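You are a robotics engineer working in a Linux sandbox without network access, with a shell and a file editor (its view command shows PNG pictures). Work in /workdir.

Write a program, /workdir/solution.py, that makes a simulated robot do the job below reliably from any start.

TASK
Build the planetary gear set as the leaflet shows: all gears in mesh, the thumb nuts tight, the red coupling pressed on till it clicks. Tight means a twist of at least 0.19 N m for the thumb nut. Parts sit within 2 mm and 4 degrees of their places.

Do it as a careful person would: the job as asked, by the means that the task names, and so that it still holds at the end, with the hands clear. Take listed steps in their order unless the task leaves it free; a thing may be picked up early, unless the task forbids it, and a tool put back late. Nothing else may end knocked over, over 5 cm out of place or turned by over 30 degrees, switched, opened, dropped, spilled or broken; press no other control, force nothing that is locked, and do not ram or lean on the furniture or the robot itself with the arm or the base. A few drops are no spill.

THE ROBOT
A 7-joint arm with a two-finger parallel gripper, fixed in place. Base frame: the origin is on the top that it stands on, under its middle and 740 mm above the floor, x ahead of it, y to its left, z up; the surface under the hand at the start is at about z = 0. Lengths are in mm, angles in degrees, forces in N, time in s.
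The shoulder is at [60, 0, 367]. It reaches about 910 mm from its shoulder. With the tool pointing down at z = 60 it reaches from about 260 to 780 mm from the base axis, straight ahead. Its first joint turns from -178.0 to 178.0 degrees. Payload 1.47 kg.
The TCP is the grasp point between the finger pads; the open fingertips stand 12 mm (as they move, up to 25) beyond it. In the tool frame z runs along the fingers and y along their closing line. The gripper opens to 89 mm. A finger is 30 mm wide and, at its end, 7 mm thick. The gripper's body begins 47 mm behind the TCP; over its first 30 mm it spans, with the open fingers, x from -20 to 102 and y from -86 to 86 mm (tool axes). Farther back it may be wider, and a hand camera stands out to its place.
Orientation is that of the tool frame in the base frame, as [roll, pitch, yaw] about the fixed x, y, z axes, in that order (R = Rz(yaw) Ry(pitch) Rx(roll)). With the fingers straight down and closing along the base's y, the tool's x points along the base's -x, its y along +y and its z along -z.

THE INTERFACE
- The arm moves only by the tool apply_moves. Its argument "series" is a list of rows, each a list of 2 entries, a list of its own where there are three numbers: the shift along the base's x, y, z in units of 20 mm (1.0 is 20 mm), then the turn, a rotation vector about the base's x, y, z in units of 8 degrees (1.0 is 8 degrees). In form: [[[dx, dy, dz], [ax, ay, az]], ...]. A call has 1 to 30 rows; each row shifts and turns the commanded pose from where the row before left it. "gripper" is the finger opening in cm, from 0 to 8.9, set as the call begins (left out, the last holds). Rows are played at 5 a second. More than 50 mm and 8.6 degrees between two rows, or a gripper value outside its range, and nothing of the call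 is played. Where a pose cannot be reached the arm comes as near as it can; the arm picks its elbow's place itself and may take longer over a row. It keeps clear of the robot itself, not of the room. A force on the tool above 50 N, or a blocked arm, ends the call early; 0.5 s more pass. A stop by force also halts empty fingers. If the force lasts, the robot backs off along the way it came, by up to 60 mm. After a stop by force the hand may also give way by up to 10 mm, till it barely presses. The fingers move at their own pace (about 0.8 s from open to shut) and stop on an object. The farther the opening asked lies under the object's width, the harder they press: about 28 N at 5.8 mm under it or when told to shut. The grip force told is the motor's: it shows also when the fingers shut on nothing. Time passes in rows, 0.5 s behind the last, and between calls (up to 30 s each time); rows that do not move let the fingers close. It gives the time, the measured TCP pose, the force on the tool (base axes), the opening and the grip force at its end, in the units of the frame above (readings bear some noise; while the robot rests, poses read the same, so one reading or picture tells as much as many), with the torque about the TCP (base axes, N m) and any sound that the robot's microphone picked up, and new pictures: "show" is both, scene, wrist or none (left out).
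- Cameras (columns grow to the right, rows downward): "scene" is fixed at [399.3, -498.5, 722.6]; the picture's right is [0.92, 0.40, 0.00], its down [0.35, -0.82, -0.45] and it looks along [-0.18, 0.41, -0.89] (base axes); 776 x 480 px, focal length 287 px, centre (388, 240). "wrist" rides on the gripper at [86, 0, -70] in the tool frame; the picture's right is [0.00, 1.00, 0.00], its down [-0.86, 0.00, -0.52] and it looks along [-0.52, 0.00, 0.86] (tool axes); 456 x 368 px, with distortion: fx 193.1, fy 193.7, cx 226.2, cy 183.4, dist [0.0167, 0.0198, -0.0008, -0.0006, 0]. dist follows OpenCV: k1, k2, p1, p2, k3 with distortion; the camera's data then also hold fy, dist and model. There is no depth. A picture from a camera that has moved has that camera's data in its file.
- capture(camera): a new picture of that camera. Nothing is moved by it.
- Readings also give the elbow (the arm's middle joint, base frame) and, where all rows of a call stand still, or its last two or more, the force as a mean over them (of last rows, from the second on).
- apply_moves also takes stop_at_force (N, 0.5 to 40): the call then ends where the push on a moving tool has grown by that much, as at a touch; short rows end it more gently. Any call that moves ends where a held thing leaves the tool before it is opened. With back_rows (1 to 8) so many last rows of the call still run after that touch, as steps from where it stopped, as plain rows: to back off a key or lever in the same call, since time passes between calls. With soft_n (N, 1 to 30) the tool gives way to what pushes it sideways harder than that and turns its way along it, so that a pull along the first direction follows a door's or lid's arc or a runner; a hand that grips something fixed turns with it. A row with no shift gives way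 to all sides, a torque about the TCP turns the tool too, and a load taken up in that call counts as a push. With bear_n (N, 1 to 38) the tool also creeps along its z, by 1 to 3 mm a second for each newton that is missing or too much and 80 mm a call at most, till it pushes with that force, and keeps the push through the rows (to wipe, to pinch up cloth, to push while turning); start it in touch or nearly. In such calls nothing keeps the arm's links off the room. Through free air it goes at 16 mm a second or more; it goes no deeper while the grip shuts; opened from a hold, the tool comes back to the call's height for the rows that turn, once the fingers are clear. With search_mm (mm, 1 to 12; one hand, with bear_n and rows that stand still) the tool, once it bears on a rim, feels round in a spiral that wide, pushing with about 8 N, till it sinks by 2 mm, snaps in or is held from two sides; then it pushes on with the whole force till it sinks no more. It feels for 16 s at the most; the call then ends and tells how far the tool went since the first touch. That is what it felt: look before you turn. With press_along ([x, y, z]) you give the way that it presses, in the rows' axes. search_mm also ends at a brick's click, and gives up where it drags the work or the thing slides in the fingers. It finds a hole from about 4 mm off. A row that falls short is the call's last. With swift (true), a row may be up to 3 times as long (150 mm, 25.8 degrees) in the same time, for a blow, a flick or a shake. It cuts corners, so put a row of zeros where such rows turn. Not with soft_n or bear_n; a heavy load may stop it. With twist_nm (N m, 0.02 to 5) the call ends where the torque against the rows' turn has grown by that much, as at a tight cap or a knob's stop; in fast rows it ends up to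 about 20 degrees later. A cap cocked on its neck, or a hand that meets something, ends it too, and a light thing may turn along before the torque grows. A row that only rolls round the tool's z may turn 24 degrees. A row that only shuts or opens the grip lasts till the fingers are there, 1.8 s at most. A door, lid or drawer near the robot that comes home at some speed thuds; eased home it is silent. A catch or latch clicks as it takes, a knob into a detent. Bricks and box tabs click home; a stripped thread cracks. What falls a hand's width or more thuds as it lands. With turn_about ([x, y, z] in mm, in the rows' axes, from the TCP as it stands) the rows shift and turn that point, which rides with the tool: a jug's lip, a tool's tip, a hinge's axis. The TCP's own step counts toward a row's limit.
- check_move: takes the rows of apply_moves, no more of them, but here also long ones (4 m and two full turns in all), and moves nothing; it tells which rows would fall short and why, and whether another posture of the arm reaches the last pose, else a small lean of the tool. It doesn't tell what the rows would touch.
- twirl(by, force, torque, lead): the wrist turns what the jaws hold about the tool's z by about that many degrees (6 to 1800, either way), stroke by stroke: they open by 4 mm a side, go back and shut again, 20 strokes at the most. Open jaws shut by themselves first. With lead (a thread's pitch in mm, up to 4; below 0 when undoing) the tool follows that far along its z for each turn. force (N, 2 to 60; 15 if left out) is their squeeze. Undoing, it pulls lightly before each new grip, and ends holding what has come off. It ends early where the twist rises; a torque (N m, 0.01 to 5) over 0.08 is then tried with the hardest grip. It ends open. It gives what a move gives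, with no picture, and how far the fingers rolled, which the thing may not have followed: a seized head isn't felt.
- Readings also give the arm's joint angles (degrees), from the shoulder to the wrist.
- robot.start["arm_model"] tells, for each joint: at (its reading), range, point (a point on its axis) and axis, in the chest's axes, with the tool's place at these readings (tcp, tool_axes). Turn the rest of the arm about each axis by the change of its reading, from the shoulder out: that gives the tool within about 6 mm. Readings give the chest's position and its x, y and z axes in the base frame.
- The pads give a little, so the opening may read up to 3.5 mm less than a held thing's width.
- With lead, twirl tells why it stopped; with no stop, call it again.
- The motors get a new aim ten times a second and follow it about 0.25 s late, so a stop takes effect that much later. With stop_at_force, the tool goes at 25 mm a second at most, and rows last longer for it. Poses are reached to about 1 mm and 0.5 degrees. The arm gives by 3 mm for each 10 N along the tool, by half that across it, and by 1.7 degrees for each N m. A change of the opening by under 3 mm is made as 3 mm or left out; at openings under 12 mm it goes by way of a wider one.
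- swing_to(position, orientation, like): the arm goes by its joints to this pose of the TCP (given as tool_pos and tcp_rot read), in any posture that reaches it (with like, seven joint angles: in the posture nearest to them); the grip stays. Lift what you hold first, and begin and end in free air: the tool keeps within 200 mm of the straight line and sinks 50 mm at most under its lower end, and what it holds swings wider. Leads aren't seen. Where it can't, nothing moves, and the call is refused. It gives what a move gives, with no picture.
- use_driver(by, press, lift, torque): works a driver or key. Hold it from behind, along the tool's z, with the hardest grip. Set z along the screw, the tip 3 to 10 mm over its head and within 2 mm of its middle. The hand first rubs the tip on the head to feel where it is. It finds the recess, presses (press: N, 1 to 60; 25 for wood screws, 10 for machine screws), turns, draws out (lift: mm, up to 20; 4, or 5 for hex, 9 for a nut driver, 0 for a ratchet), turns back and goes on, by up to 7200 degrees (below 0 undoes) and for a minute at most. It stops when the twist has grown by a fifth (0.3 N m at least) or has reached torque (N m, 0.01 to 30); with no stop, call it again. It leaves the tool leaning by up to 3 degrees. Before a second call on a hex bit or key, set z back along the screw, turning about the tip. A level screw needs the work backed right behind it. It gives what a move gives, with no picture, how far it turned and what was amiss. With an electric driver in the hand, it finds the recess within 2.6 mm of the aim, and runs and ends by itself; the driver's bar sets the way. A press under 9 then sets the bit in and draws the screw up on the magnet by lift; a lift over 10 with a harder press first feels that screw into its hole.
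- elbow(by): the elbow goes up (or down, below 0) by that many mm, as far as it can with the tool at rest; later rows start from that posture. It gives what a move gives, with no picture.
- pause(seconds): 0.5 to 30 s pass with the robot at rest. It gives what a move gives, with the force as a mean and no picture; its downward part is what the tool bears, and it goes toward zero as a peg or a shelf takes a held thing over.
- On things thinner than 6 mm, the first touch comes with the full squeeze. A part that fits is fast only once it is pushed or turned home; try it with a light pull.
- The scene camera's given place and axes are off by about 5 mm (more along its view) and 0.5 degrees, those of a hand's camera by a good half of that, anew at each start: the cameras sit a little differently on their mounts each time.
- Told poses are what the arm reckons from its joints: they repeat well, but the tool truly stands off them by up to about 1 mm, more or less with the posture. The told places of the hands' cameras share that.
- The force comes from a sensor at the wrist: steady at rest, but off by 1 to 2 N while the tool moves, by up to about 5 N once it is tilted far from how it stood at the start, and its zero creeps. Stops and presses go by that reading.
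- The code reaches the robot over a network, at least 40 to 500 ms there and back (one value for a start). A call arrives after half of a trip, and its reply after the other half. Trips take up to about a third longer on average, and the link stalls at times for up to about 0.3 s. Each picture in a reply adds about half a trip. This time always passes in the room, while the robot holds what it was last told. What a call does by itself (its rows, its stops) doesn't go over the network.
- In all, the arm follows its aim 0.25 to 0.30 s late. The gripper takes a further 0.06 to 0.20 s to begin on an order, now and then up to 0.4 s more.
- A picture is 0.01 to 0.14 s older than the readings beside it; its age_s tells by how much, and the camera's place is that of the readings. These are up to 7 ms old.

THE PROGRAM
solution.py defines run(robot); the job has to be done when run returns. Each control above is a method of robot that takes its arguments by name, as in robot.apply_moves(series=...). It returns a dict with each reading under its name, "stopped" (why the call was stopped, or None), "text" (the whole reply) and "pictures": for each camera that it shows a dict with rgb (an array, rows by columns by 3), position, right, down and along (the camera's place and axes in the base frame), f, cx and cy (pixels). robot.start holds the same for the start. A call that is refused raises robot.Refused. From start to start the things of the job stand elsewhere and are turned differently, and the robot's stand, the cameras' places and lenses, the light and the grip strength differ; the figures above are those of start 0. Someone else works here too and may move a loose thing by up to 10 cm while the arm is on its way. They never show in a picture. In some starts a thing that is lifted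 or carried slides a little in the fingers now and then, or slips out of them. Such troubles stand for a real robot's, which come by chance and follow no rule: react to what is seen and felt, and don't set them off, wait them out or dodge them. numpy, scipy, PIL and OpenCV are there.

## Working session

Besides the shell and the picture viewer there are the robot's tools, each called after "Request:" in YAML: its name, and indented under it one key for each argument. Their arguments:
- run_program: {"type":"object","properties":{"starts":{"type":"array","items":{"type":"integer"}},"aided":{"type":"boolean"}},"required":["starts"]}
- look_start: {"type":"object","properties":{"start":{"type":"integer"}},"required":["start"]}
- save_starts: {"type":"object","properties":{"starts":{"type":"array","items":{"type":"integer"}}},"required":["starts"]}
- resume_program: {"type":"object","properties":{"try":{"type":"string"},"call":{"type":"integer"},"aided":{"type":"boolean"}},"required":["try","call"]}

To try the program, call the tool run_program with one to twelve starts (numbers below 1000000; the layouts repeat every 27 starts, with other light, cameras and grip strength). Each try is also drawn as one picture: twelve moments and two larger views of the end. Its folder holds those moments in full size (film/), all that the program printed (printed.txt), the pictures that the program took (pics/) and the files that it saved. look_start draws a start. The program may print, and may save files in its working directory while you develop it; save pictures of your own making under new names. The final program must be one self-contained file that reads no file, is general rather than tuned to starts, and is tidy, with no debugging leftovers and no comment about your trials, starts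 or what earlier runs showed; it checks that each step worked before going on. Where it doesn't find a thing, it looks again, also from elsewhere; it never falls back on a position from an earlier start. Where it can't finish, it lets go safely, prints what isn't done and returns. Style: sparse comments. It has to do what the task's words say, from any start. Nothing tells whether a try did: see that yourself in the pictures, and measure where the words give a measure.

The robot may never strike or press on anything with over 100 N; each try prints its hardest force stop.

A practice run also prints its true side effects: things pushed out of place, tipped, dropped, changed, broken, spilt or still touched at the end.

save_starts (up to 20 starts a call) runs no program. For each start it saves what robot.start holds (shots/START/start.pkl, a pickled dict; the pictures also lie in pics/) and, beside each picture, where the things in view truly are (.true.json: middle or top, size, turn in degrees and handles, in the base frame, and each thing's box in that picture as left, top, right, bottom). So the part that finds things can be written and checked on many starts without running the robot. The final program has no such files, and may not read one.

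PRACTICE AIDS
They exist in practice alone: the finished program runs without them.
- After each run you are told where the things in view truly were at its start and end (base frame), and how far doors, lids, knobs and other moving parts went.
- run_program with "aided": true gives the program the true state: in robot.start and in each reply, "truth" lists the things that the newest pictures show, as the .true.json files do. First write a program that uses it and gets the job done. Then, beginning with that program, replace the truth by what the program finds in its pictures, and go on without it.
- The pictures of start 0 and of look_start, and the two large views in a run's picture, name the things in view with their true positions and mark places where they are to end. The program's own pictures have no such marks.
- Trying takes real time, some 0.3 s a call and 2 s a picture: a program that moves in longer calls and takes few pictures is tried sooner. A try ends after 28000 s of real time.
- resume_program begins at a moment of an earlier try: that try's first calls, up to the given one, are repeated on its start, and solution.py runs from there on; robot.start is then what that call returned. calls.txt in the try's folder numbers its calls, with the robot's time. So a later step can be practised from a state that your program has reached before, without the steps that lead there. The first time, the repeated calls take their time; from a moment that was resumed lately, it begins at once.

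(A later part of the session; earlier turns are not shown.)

Request:
run_program:
  starts: [1000,1001,1002,1003,1004,1005,1006,1007,1008,1009,1010,1011]
  aided: false

```text
start 1000: the program ran to its end; ended at 1243 s after 724 calls; force stops 0; side effects: none; picture: runs/027_start1000/film.png
truly, at the start (base frame, mm): planet carrier middle [540.0, 21.0, 32.0], turned -174.0 degrees; ring gear middle [242.0, -47.0, 7.0], turned -34.0 degrees; planet pin middle [386.0, 49.0, 25.0], turned -137.0 degrees; planet gear middle [783.0, 261.0, 12.0], turned 104.0 degrees; planet pin middle [403.0, 96.0, 25.0], turned -167.0 degrees; planet gear middle [684.0, -82.0, 12.0], turned 109.0 degrees; planet pin middle [837.0, 60.0, 25.0], turned -118.0 degrees; planet gear middle [662.0, 48.0, 12.0], turned 69.0 degrees; bronze bush middle [615.0, 217.0, 7.0], turned -31.0 degrees; sun gear middle [729.0, 36.0, 35.0], turned 77.0 degrees; carrier cover middle [315.0, 142.0, 9.0], turned -22.0 degrees; thumb nut middle [760.0, -86.0, 12.0], turned 16.0 degrees; thumb nut middle [709.0, 207.0, 12.0], turned 19.0 degrees; thumb nut middle [753.0, -21.0, 12.0], turned 93.0 degrees; drive coupling middle [163.0, 138.0, 13.0], turned -96.0 degrees; leaflet middle [493.0, 371.0, 133.0], turned -2.0 degrees
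truly, at the end (base frame, mm): planet carrier middle [540.0, 22.0, 32.0], turned -174.0 degrees; ring gear middle [540.0, 22.0, 29.0], turned 16.0 degrees; planet pin middle [567.0, 41.0, 30.0], turned -130.0 degrees; planet gear middle [509.0, 35.0, 34.0], turned 146.0 degrees; planet pin middle [544.0, -12.0, 30.0], turned -164.0 degrees; planet gear middle [567.0, 41.0, 34.0], turned 52.0 degrees; planet pin middle [509.0, 35.0, 30.0], turned -72.0 degrees; planet gear middle [544.0, -12.0, 34.0], turned 76.0 degrees; carrier cover middle [540.0, 22.0, 56.0], turned -53.0 degrees; thumb nut middle [536.0, 57.0, 65.0], turned 69.0 degrees; thumb nut middle [511.0, 0.0, 65.0], turned -43.0 degrees; thumb nut middle [573.0, 7.0, 65.0], turned 57.0 degrees; drive coupling middle [540.0, 21.0, 83.0], turned -124.0 degrees; leaflet middle [493.0, 371.0, 133.0], turned -2.0 degrees
bush: the bush slipped out of the fingers
The gear set is built.

start 1001: the program ran to its end; ended at 1320 s after 820 calls; force stops 0; side effects: none; picture: runs/027_start1001/film.png
truly, at the start (base frame, mm): planet carrier middle [530.0, -41.0, 32.0], turned 167.0 degrees; ring gear middle [708.0, 37.0, 7.0], turned 90.0 degrees; planet pin middle [559.0, -179.0, 25.0], turned 32.0 degrees; planet gear middle [339.0, 23.0, 12.0], turned 143.0 degrees; planet pin middle [401.0, -88.0, 25.0], turned 90.0 degrees; planet gear middle [175.0, -10.0, 12.0], turned -10.0 degrees; planet pin middle [403.0, -219.0, 25.0], turned -79.0 degrees; planet gear middle [270.0, -213.0, 12.0], turned -58.0 degrees; bronze bush middle [699.0, -90.0, 7.0], turned 178.0 degrees; sun gear middle [184.0, -150.0, 40.0], turned 180.0 degrees; carrier cover middle [711.0, -257.0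, 9.0], turned 103.0 degrees; thumb nut middle [434.0, -173.0, 12.0], turned 174.0 degrees; thumb nut middle [561.0, 104.0, 12.0], turned 135.0 degrees; thumb nut middle [396.0, -38.0, 12.0], turned 73.0 degrees; drive coupling middle [857.0, 17.0, 13.0], turned -138.0 degrees
truly, at the end (base frame, mm): planet carrier middle [529.0, -41.0, 32.0], turned 167.0 degrees; ring gear middle [530.0, -40.0, 29.0], turned 87.0 degrees; planet pin middle [562.0, -31.0, 30.0], turned 31.0 degrees; planet gear middle [562.0, -30.0, 34.0], turned 68.0 degrees; planet pin middle [505.0, -18.0, 30.0], turned 87.0 degrees; planet gear middle [505.0, -17.0, 34.0], turned 45.0 degrees; planet pin middle [522.0, -74.0, 30.0], turned -88.0 degrees; planet gear middle [522.0, -74.0, 34.0], turned -74.0 degrees; carrier cover middle [529.0, -41.0, 56.0], turned 47.0 degrees; thumb nut middle [495.0, -51.0, 65.0], turned 159.0 degrees; thumb nut middle [556.0, -65.0, 65.0], turned 84.0 degrees; thumb nut middle [538.0, -6.0, 65.0], turned 111.0 degrees; drive coupling middle [530.0, -41.0, 83.0], turned -140.0 degrees; leaflet middle [407.0, -372.0, 133.0], turned 178.0 degrees
planet: the planet is not where it was seen
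sun: the sun slipped out of the fingers
sun: the sun slipped out of the fingers
The gear set is built.

start 1002: the program ran to its end; ended at 1090 s after 631 calls; force stops 0; side effects: none; picture: runs/027_start1002/film.png
truly, at the start (base frame, mm): planet carrier middle [502.0, -48.0, 32.0], turned 180.0 degrees; ring gear middle [714.0, 62.0, 7.0], turned -167.0 degrees; planet pin middle [684.0, -155.0, 25.0], turned -134.0 degrees; planet gear middle [546.0, -196.0, 12.0], turned 110.0 degrees; planet pin middle [344.0, 19.0, 25.0], turned -132.0 degrees; planet gear middle [232.0, -255.0, 12.0], turned -135.0 degrees; planet pin middle [405.0, -232.0, 25.0], turned 8.0 degrees; planet gear middle [345.0, -62.0, 12.0], turned -149.0 degrees; bronze bush middle [664.0, -54.0, 7.0], turned 136.0 degrees; sun gear middle [257.0, 99.0, 35.0], turned 173.0 degrees; carrier cover middle [832.0, -164.0, 9.0], turned -67.0 degrees; thumb nut middle [474.0, -156.0, 12.0], turned 149.0 degrees; thumb nut middle [390.0, -135.0, 12.0], turned -106.0 degrees; thumb nut middle [503.0, 64.0, 12.0], turned 78.0 degrees; drive coupling middle [828.0, -37.0, 13.0], turned -46.0 degrees
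truly, at the end (base frame, mm): planet carrier middle [502.0, -48.0, 32.0], turned 180.0 degrees; ring gear middle [502.0, -48.0, 29.0], turned 177.0 degrees; planet pin middle [473.0, -31.0, 30.0], turned -126.0 degrees; planet gear middle [503.0, -82.0, 34.0], turned 107.0 degrees; planet pin middle [532.0, -31.0, 30.0], turned -128.0 degrees; planet gear middle [531.0, -31.0, 34.0], turned 178.0 degrees; planet pin middle [503.0, -82.0, 30.0], turned 10.0 degrees; planet gear middle [473.0, -31.0, 34.0], turned -87.0 degrees; carrier cover middle [503.0, -48.0, 56.0], turned -60.0 degrees; thumb nut middle [533.0, -66.0, 65.0], turned 138.0 degrees; thumb nut middle [502.0, -12.0, 65.0], turned 167.0 degrees; thumb nut middle [471.0, -66.0, 65.0], turned 36.0 degrees; drive coupling middle [503.0, -48.0, 83.0], turned -14.0 degrees; leaflet middle [526.0, -388.0, 133.0], turned 173.0 degrees
The gear set is built.

start 1003: the program ran to its end; ended at 1095 s after 685 calls; force stops 0; side effects: none; picture: runs/027_start1003/film.png
truly, at the start (base frame, mm): planet carrier middle [474.0, 53.0, 32.0], turned 1.0 degrees; ring gear middle [699.0, 124.0, 7.0], turned -67.0 degrees; planet pin middle [443.0, -76.0, 25.0], turned 167.0 degrees; planet gear middle [517.0, -90.0, 12.0], turned 174.0 degrees; planet pin middle [313.0, 214.0, 25.0], turned 25.0 degrees; planet gear middle [275.0, 131.0, 12.0], turned 40.0 degrees; planet pin middle [391.0, -75.0, 25.0], turned 97.0 degrees; planet gear middle [215.0, 32.0, 12.0], turned -140.0 degrees; bronze bush middle [864.0, 56.0, 7.0], turned -17.0 degrees; sun gear middle [272.0, -50.0, 40.0], turned 20.0 degrees; carrier cover middle [696.0, -58.0, 9.0], turned -167.0 degrees; thumb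 nut middle [339.0, 17.0, 12.0], turned -24.0 degrees; thumb nut middle [221.0, 201.0, 12.0], turned -169.0 degrees; thumb nut middle [366.0, 73.0, 12.0], turned -155.0 degrees; drive coupling middle [836.0, 134.0, 13.0], turned -143.0 degrees
truly, at the end (base frame, mm): planet carrier middle [474.0, 54.0, 32.0], turned 1.0 degrees; ring gear middle [474.0, 54.0, 29.0], turned -16.0 degrees; planet pin middle [473.0, 88.0, 30.0], turned 167.0 degrees; planet gear middle [473.0, 88.0, 34.0], turned 175.0 degrees; planet pin middle [503.0, 37.0, 30.0], turned -3.0 degrees; planet gear middle [444.0, 37.0, 34.0], turned 152.0 degrees; planet pin middle [445.0, 36.0, 30.0], turned 95.0 degrees; planet gear middle [503.0, 37.0, 34.0], turned -113.0 degrees; carrier cover middle [474.0, 54.0, 56.0], turned -119.0 degrees; thumb nut middle [442.0, 71.0, 65.0], turned -69.0 degrees; thumb nut middle [474.0, 18.0, 65.0], turned -152.0 degrees; thumb nut middle [505.0, 72.0, 65.0], turned -165.0 degrees; drive coupling middle [474.0, 54.0, 83.0], turned -149.0 degrees; leaflet middle [527.0, -266.0, 133.0], turned -171.0 degrees
The gear set is built.

start 1004: the program ran to its end; ended at 1309 s after 650 calls; force stops 0; side effects: none; picture: runs/027_start1004/film.png
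truly, at the start (base frame, mm): planet carrier middle [476.0, 104.0, 32.0], turned 22.0 degrees; ring gear middle [333.0, -95.0, 7.0], turned 29.0 degrees; planet pin middle [511.0, -133.0, 25.0], turned -108.0 degrees; planet gear middle [663.0, -8.0, 12.0], turned 102.0 degrees; planet pin middle [624.0, 70.0, 25.0], turned -113.0 degrees; planet gear middle [524.0, -70.0, 12.0], turned 26.0 degrees; planet pin middle [770.0, -86.0, 25.0], turned 49.0 degrees; planet gear middle [829.0, 30.0, 12.0], turned 76.0 degrees; bronze bush middle [172.0, -20.0, 7.0], turned -55.0 degrees; sun gear middle [748.0, 239.0, 35.0], turned -32.0 degrees; carrier cover middle [223.0, 146.0, 9.0], turned -162.0 degrees; thumb nut middle [707.0, 73.0, 12.0], turned -106.0 degrees; thumb nut middle [598.0, -123.0, 12.0], turned 11.0 degrees; thumb nut middle [673.0, -102.0, 12.0], turned 85.0 degrees; drive coupling middle [345.0, 148.0, 13.0], turned -23.0 degrees; leaflet middle [477.0, 347.0, 133.0], turned 1.0 degrees
truly, at the end (base frame, mm): planet carrier middle [476.0, 104.0, 32.0], turned 22.0 degrees; ring gear middle [476.0, 105.0, 29.0], turned 60.0 degrees; planet pin middle [463.0, 136.0, 30.0], turned -101.0 degrees; planet gear middle [455.0, 78.0, 34.0], turned 39.0 degrees; planet pin middle [455.0, 78.0, 30.0], turned -111.0 degrees; planet gear middle [464.0, 136.0, 34.0], turned 39.0 degrees; planet pin middle [509.0, 100.0, 30.0], turned 63.0 degrees; planet gear middle [509.0, 100.0, 34.0], turned 159.0 degrees; carrier cover middle [476.0, 105.0, 56.0], turned 143.0 degrees; thumb nut middle [490.0, 71.0, 65.0], turned 156.0 degrees; thumb nut middle [498.0, 133.0, 65.0], turned 11.0 degrees; thumb nut middle [440.0, 109.0, 65.0], turned 67.0 degrees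; drive coupling middle [476.0, 104.0, 83.0], turned -34.0 degrees; leaflet middle [477.0, 347.0, 133.0], turned 1.0 degrees
The gear set is built.

start 1005: the program ran to its end; ended at 996 s after 633 calls; force stops 0; side effects: none; picture: runs/027_start1005/film.png
truly, at the start (base frame, mm): planet carrier middle [448.0, -60.0, 32.0], turned 179.0 degrees; ring gear middle [665.0, 26.0, 7.0], turned 75.0 degrees; planet pin middle [331.0, 81.0, 25.0], turned -162.0 degrees; planet gear middle [302.0, -79.0, 12.0], turned -43.0 degrees; planet pin middle [368.0, -175.0, 25.0], turned 14.0 degrees; planet gear middle [335.0, -6.0, 12.0], turned 100.0 degrees; planet pin middle [361.0, -236.0, 25.0], turned 40.0 degrees; planet gear middle [259.0, 99.0, 12.0], turned 18.0 degrees; bronze bush middle [618.0, -200.0, 7.0], turned 178.0 degrees; sun gear middle [175.0, -223.0, 35.0], turned -20.0 degrees; carrier cover middle [848.0, 82.0, 9.0], turned -23.0 degrees; thumb nut middle [523.0, 112.0, 12.0], turned 63.0 degrees; thumb nut middle [453.0, 125.0, 12.0], turned -44.0 degrees; thumb nut middle [377.0, 76.0, 12.0], turned 18.0 degrees; drive coupling middle [677.0, -167.0, 13.0], turned -137.0 degrees
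truly, at the end (base frame, mm): planet carrier middle [449.0, -60.0, 32.0], turned 179.0 degrees; ring gear middle [448.0, -60.0, 29.0], turned 72.0 degrees; planet pin middle [420.0, -43.0, 30.0], turned 176.0 degrees; planet gear middle [478.0, -44.0, 34.0], turned -92.0 degrees; planet pin middle [478.0, -43.0, 30.0], turned 21.0 degrees; planet gear middle [448.0, -94.0, 34.0], turned 100.0 degrees; planet pin middle [448.0, -94.0, 30.0], turned 47.0 degrees; planet gear middle [420.0, -43.0, 34.0], turned 77.0 degrees; carrier cover middle [449.0, -60.0, 56.0], turned -61.0 degrees; thumb nut middle [417.0, -77.0, 65.0], turned 64.0 degrees; thumb nut middle [479.0, -79.0, 65.0], turned -77.0 degrees; thumb nut middle [449.0, -24.0, 65.0], turned -90.0 degrees; drive coupling middle [449.0, -60.0, 83.0], turned -142.0 degrees; leaflet middle [380.0, -376.0, 133.0], turned 177.0 degrees
The gear set is built.

start 1006: the program ran to its end; ended at 1083 s after 676 calls; force stops 0; side effects: none; picture: runs/027_start1006/film.png
truly, at the start (base frame, mm): planet carrier middle [506.0, -35.0, 32.0], turned -153.0 degrees; ring gear middle [838.0, -6.0, 7.0], turned 174.0 degrees; planet pin middle [411.0, -185.0, 25.0], turned -65.0 degrees; planet gear middle [701.0, -94.0, 12.0], turned -77.0 degrees; planet pin middle [240.0, 127.0, 25.0], turned -177.0 degrees; planet gear middle [346.0, -209.0, 12.0], turned 174.0 degrees; planet pin middle [522.0, -193.0, 25.0], turned 60.0 degrees; planet gear middle [180.0, -73.0, 12.0], turned 130.0 degrees; bronze bush middle [679.0, -174.0, 7.0], turned 33.0 degrees; sun gear middle [375.0, -70.0, 35.0], turned 89.0 degrees; carrier cover middle [703.0, -336.0, 9.0], turned 12.0 degrees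; thumb nut middle [213.0, -227.0, 12.0], turned 149.0 degrees; thumb nut middle [302.0, 87.0, 12.0], turned 84.0 degrees; thumb nut middle [362.0, 17.0, 12.0], turned 174.0 degrees; drive coupling middle [647.0, 22.0, 13.0], turned -150.0 degrees
truly, at the end (base frame, mm): planet carrier middle [506.0, -35.0, 32.0], turned -153.0 degrees; ring gear middle [505.0, -36.0, 29.0], turned -98.0 degrees; planet pin middle [521.0, -66.0, 30.0], turned -86.0 degrees; planet gear middle [524.0, -8.0, 34.0], turned -90.0 degrees; planet pin middle [472.0, -34.0, 30.0], turned -175.0 degrees; planet gear middle [521.0, -66.0, 34.0], turned -162.0 degrees; planet pin middle [524.0, -7.0, 30.0], turned 55.0 degrees; planet gear middle [472.0, -34.0, 34.0], turned 54.0 degrees; carrier cover middle [506.0, -36.0, 56.0], turned 88.0 degrees; thumb nut middle [542.0, -37.0, 65.0], turned -115.0 degrees; thumb nut middle [489.0, -3.0, 65.0], turned -14.0 degrees; thumb nut middle [486.0, -66.0, 65.0], turned -158.0 degrees; drive coupling middle [506.0, -36.0, 83.0], turned -155.0 degrees; leaflet middle [405.0, -384.0, 133.0], turned -177.0 degrees
The gear set is built.

start 1007: the program ran to its end; ended at 1409 s after 666 calls; force stops 0; side effects: none; picture: runs/027_start1007/film.png
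truly, at the start (base frame, mm): planet carrier middle [491.0, 33.0, 32.0], turned -162.0 degrees; ring gear middle [834.0, -31.0, 7.0], turned -14.0 degrees; planet pin middle [264.0, 154.0, 25.0], turned 60.0 degrees; planet gear middle [355.0, 116.0, 12.0], turned 80.0 degrees; planet pin middle [250.0, -86.0, 25.0], turned 147.0 degrees; planet gear middle [372.0, 194.0, 12.0], turned -58.0 degrees; planet pin middle [351.0, 64.0, 25.0], turned -95.0 degrees; planet gear middle [182.0, 25.0, 12.0], turned -178.0 degrees; bronze bush middle [708.0, 27.0, 7.0], turned 168.0 degrees; sun gear middle [448.0, -103.0, 35.0], turned -80.0 degrees; carrier cover middle [483.0, 200.0, 9.0], turned 8.0 degrees; thumb nut middle [209.0, 179.0, 12.0], turned -17.0 degrees; thumb nut middle [266.0, 49.0, 12.0], turned -112.0 degrees; thumb nut middle [363.0, -66.0, 12.0], turned 101.0 degrees; drive coupling middle [642.0, 190.0, 13.0], turned 166.0 degrees; leaflet middle [440.0, -282.0, 133.0], turned -175.0 degrees
truly, at the end (base frame, mm): planet carrier middle [491.0, 33.0, 32.0], turned -162.0 degrees; ring gear middle [490.0, 34.0, 29.0], turned 84.0 degrees; planet pin middle [513.0, 58.0, 30.0], turned 39.0 degrees; planet gear middle [514.0, 58.0, 34.0], turned 29.0 degrees; planet pin middle [458.0, 40.0, 30.0], turned -167.0 degrees; planet gear middle [501.0, 1.0, 34.0], turned -69.0 degrees; planet pin middle [501.0, 1.0, 30.0], turned -82.0 degrees; planet gear middle [458.0, 40.0, 34.0], turned -117.0 degrees; carrier cover middle [491.0, 33.0, 56.0], turned -42.0 degrees; thumb nut middle [526.0, 26.0, 65.0], turned -82.0 degrees; thumb nut middle [480.0, 67.0, 65.0], turned 170.0 degrees; thumb nut middle [467.0, 6.0, 65.0], turned 129.0 degrees;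 drive coupling middle [491.0, 33.0, 83.0], turned 168.0 degrees; leaflet middle [440.0, -282.0, 133.0], turned -175.0 degrees
The gear set is built.

start 1008: the program ran to its end; ended at 1140 s after 636 calls; force stops 0; side effects: none; picture: runs/027_start1008/film.png
truly, at the start (base frame, mm): planet carrier middle [295.0, -440.0, 32.0], turned -50.0 degrees; ring gear middle [534.0, -527.0, 7.0], turned 153.0 degrees; planet pin middle [387.0, -310.0, 25.0], turned 110.0 degrees; planet gear middle [131.0, -228.0, 12.0], turned -2.0 degrees; planet pin middle [202.0, -549.0, 25.0], turned 132.0 degrees; planet gear middle [162.0, -382.0, 12.0], turned -33.0 degrees; planet pin middle [64.0, -195.0, 25.0], turned 169.0 degrees; planet gear middle [224.0, -189.0, 12.0], turned -97.0 degrees; bronze bush middle [439.0, -353.0, 7.0], turned -114.0 degrees; sun gear middle [211.0, -332.0, 35.0], turned 180.0 degrees; carrier cover middle [403.0, -680.0, 9.0], turned -62.0 degrees; thumb nut middle [341.0, -244.0, 12.0], turned 42.0 degrees; thumb nut middle [154.0, -506.0, 12.0], turned 54.0 degrees; thumb nut middle [53.0, -413.0, 12.0], turned 69.0 degrees; drive coupling middle [361.0, -553.0, 13.0], turned -137.0 degrees
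truly, at the end (base frame, mm): planet carrier middle [295.0, -439.0, 32.0], turned -50.0 degrees; ring gear middle [295.0, -439.0, 29.0], turned 113.0 degrees; planet pin middle [321.0, -418.0, 30.0], turned 117.0 degrees; planet gear middle [301.0, -473.0, 34.0], turned 76.0 degrees; planet pin middle [264.0, -428.0, 30.0], turned 155.0 degrees; planet gear middle [321.0, -418.0, 34.0], turned -21.0 degrees; planet pin middle [301.0, -473.0, 30.0], turned 180.0 degrees; planet gear middle [263.0, -428.0, 34.0], turned -141.0 degrees; carrier cover middle [295.0, -439.0, 56.0], turned -50.0 degrees; thumb nut middle [268.0, -463.0, 65.0], turned -53.0 degrees; thumb nut middle [289.0, -404.0, 65.0], turned 16.0 degrees; thumb nut middle [329.0, -451.0, 65.0], turned 126.0 degrees; drive coupling middle [295.0, -439.0, 83.0], turned -138.0 degrees; leaflet middle [20.0, -650.0, 133.0], turned 140.0 degrees
The gear set is built.

start 1009: the program ran to its end; ended at 1298 s after 732 calls; force stops 0; side effects: none; picture: runs/027_start1009/film.png
truly, at the start (base frame, mm): planet carrier middle [418.0, 328.0, 32.0], turned 41.0 degrees; ring gear middle [300.0, 118.0, 7.0], turned 28.0 degrees; planet pin middle [459.0, 182.0, 25.0], turned 48.0 degrees; planet gear middle [248.0, 383.0, 12.0], turned 51.0 degrees; planet pin middle [721.0, 408.0, 25.0], turned 98.0 degrees; planet gear middle [583.0, 304.0, 12.0], turned 165.0 degrees; planet pin middle [312.0, 397.0, 25.0], turned -99.0 degrees; planet gear middle [575.0, 568.0, 12.0], turned 66.0 degrees; bronze bush middle [161.0, 33.0, 7.0], turned -23.0 degrees; sun gear middle [509.0, 450.0, 13.0], turned 88.0 degrees; carrier cover middle [159.0, 244.0, 9.0], turned 120.0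 degrees; thumb nut middle [578.0, 397.0, 12.0], turned -18.0 degrees; thumb nut middle [383.0, 546.0, 12.0], turned -99.0 degrees; thumb nut middle [664.0, 533.0, 12.0], turned 140.0 degrees; drive coupling middle [200.0, 346.0, 13.0], turned 163.0 degrees; leaflet middle [173.0, 535.0, 133.0], turned 42.0 degrees
truly, at the end (base frame, mm): planet carrier middle [418.0, 326.0, 32.0], turned 41.0 degrees; ring gear middle [418.0, 326.0, 29.0], turned 4.0 degrees; planet pin middle [396.0, 352.0, 30.0], turned 45.0 degrees; planet gear middle [396.0, 352.0, 34.0], turned 39.0 degrees; planet pin middle [451.0, 332.0, 30.0], turned 119.0 degrees; planet gear middle [407.0, 294.0, 34.0], turned 111.0 degrees; planet pin middle [407.0, 294.0, 30.0], turned -119.0 degrees; planet gear middle [451.0, 333.0, 34.0], turned 62.0 degrees; carrier cover middle [418.0, 326.0, 56.0], turned 41.0 degrees; thumb nut middle [382.0, 319.0, 65.0], turned -64.0 degrees; thumb nut middle [430.0, 360.0, 65.0], turned -53.0 degrees; thumb nut middle [441.0, 299.0, 65.0], turned 46.0 degrees; drive coupling middle [418.0, 326.0, 83.0], turned 169.0 degrees; leaflet middle [173.0, 535.0, 133.0], turned 42.0 degrees
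The gear set is built.

start 1010: the program ran to its end; ended at 1145 s after 632 calls; force stops 0; side effects: none; picture: runs/027_start1010/film.png
truly, at the start (base frame, mm): planet carrier middle [434.0, 80.0, 32.0], turned -81.0 degrees; ring gear middle [227.0, -16.0, 7.0], turned 158.0 degrees; planet pin middle [802.0, -50.0, 25.0], turned -130.0 degrees; planet gear middle [685.0, 84.0, 12.0], turned 31.0 degrees; planet pin middle [569.0, 70.0, 25.0], turned -21.0 degrees; planet gear middle [544.0, -48.0, 12.0], turned -148.0 degrees; planet pin middle [779.0, 51.0, 25.0], turned 57.0 degrees; planet gear middle [716.0, -57.0, 12.0], turned -132.0 degrees; bronze bush middle [655.0, 197.0, 7.0], turned 129.0 degrees; sun gear middle [841.0, 47.0, 35.0], turned 96.0 degrees; carrier cover middle [174.0, 162.0, 9.0], turned 176.0 degrees; thumb nut middle [459.0, -110.0, 12.0], turned -149.0 degrees; thumb nut middle [617.0, -62.0, 12.0], turned -148.0 degrees; thumb nut middle [610.0, 9.0, 12.0], turned -159.0 degrees; drive coupling middle [458.0, -49.0, 13.0], turned 149.0 degrees; leaflet middle [490.0, 372.0, 133.0], turned 0.0 degrees
truly, at the end (base frame, mm): planet carrier middle [434.0, 80.0, 32.0], turned -81.0 degrees; ring gear middle [434.0, 80.0, 29.0], turned -82.0 degrees; planet pin middle [422.0, 49.0, 30.0], turned 167.0 degrees; planet pin middle [467.0, 86.0, 30.0], turned 6.0 degrees; planet gear middle [467.0, 86.0, 34.0], turned 138.0 degrees; planet pin middle [413.0, 107.0, 30.0], turned 128.0 degrees; planet gear middle [422.0, 49.0, 34.0], turned -175.0 degrees; carrier cover middle [434.0, 80.0, 56.0], turned 159.0 degrees; thumb nut middle [456.0, 52.0, 65.0], turned 135.0 degrees; thumb nut middle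 [398.0, 75.0, 65.0], turned -174.0 degrees; thumb nut middle [447.0, 114.0, 65.0], turned -137.0 degrees; drive coupling middle [434.0, 80.0, 83.0], turned 148.0 degrees; leaflet middle [490.0, 372.0, 133.0], turned 0.0 degrees
The gear set is built.

start 1011: the program ran to its end; ended at 1231 s after 696 calls; force stops 0; side effects: none; picture: runs/027_start1011/film.png
truly, at the start (base frame, mm): planet carrier middle [528.0, 178.0, 32.0], turned -18.0 degrees; ring gear middle [378.0, 67.0, 7.0], turned 44.0 degrees; planet pin middle [467.0, 356.0, 25.0], turned 19.0 degrees; planet gear middle [564.0, 354.0, 12.0], turned -94.0 degrees; planet pin middle [402.0, 316.0, 25.0], turned 131.0 degrees; planet gear middle [641.0, 394.0, 12.0], turned 39.0 degrees; planet pin middle [642.0, 312.0, 25.0], turned -53.0 degrees; planet gear middle [739.0, 331.0, 12.0], turned -74.0 degrees; bronze bush middle [209.0, 38.0, 7.0], turned -141.0 degrees; sun gear middle [479.0, 466.0, 35.0], turned -121.0 degrees; carrier cover middle [255.0, 250.0, 9.0], turned 3.0 degrees; thumb nut middle [331.0, 368.0, 12.0], turned 6.0 degrees; thumb nut middle [699.0, 422.0, 12.0], turned 81.0 degrees; thumb nut middle [508.0, 566.0, 12.0], turned -69.0 degrees; drive coupling middle [411.0, -43.0, 13.0], turned 40.0 degrees
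truly, at the end (base frame, mm): planet carrier middle [528.0, 178.0, 32.0], turned -18.0 degrees; ring gear middle [528.0, 178.0, 29.0], turned 78.0 degrees; planet pin middle [495.0, 171.0, 30.0], turned 37.0 degrees; planet gear middle [538.0, 210.0, 34.0], turned -154.0 degrees; planet pin middle [538.0, 210.0, 30.0], turned 151.0 degrees; planet gear middle [495.0, 171.0, 34.0], turned 110.0 degrees; planet pin middle [551.0, 153.0, 30.0], turned -28.0 degrees; planet gear middle [551.0, 153.0, 34.0], turned -58.0 degrees; carrier cover middle [529.0, 178.0, 56.0], turned -17.0 degrees; thumb nut middle [563.0, 185.0, 65.0], turned -42.0 degrees; thumb nut middle [504.0, 204.0, 65.0], turned -18.0 degrees; thumb nut middle [517.0, 143.0, 65.0], turned 40.0 degrees; drive coupling middle [529.0, 178.0, 83.0], turned -58.0 degrees
coupling: the coupling is not where it was seen
The gear set is built.
```

```bash
cd /workdir; ls runs/027_start1001; ls runs/027_start1001/film; head -c 1500 runs/027_start1001/calls.txt; echo; tail -n 25 runs/027_start1001/calls.txt | cut -c1-330; cat runs/027_start1001/printed.txt
```

```text
calls.txt
film
film.png
pics
printed.txt
solution.py
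00_0s.png
01_37s.png
02_96s.png
03_153s.png
04_214s.png
05_314s.png
06_435s.png
07_603s.png
08_786s.png
09_970s.png
10_1133s.png
11_1320s.png
1 1.0 s apply_moves
2 4.9 s swing_to
3 6.5 s apply_moves
4 7.3 s apply_moves
5 11.9 s apply_moves
6 12.7 s apply_moves
7 16.4 s apply_moves
8 17.2 s apply_moves
9 20.9 s apply_moves
10 21.7 s apply_moves
11 25.7 s apply_moves
12 26.5 s apply_moves
13 28.4 s apply_moves
14 29.2 s apply_moves
15 31.1 s apply_moves
16 31.9 s apply_moves
17 33.9 s apply_moves
18 34.7 s apply_moves
19 36.5 s apply_moves
20 37.4 s apply_moves
21 39.4 s apply_moves
22 40.3 s apply_moves
23 42.3 s apply_moves
24 43.1 s apply_moves
25 45.4 s apply_moves
26 46.2 s apply_moves
27 73.5 s check_move
28 77.0 s apply_moves
29 79.2 s apply_moves
30 80.0 s apply_moves
31 80.4 s check_move
32 81.2 s apply_moves
33 83.5 s apply_moves
34 84.3 s apply_moves
35 85.6 s apply_moves
36 87.0 s apply_moves
37 91.4 s apply_moves
38 92.2 s apply_moves
39 93.0 s apply_moves
40 94.0 s apply_moves
41 96.5 s apply_moves
42 97.3 s apply_moves
43 98.2 s apply_moves
44 100.0 s apply_moves
45 101.5 s apply_moves
46 103.1 s apply_moves
47 104.5 s apply_moves
48 105.3 s apply_moves
49 106.6 s check_move
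50 109.0 s apply_moves
51 111.0 s apply_moves
52 111.8 s apply_moves
53 112.5 s check_move
54 113.4 s apply_moves
55 115.4 s apply_moves
56 116.6 s apply_moves
57 118.2 s apply_moves
58 121.7 s apply_moves
59 122.5 s apply_moves
60 124.2 s apply_moves
61 127.0 s apply_moves
62 127.8 s apply_moves
63 128.8 s apply_moves
64 129.8 s apply_moves
65 130.6 s apply_moves
66 132.8 s apply_moves
67 133.8 s apply_moves
68 135.4 s apply_moves
796 1290.7 s apply_moves
797 1291.5 s apply_moves
798 1293.7 s apply_moves
799 1294.9 s apply_moves
800 1297.3 s apply_moves
801 1298.6 s apply_moves
802 1299.9 s apply_moves
803 1301.5 s apply_moves
804 1302.4 s apply_moves
805 1304.8 s apply_moves
806 1306.2 s apply_moves
807 1307.0 s apply_moves
808 1307.8 s apply_moves
809 1308.6 s apply_moves
810 1309.4 s apply_moves
811 1310.2 s apply_moves
812 1311.0 s apply_moves
813 1311.8 s apply_moves
814 1312.7 s apply_moves
815 1313.5 s apply_moves
816 1314.8 s apply_moves
817 1316.0 s apply_moves
818 1317.8 s apply_moves
819 1318.6 s apply_moves
820 1319.9 s apply_moves
planet: the planet is not where it was seen
sun: the sun slipped out of the fingers
sun: the sun slipped out of the fingers
The gear set is built.
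```

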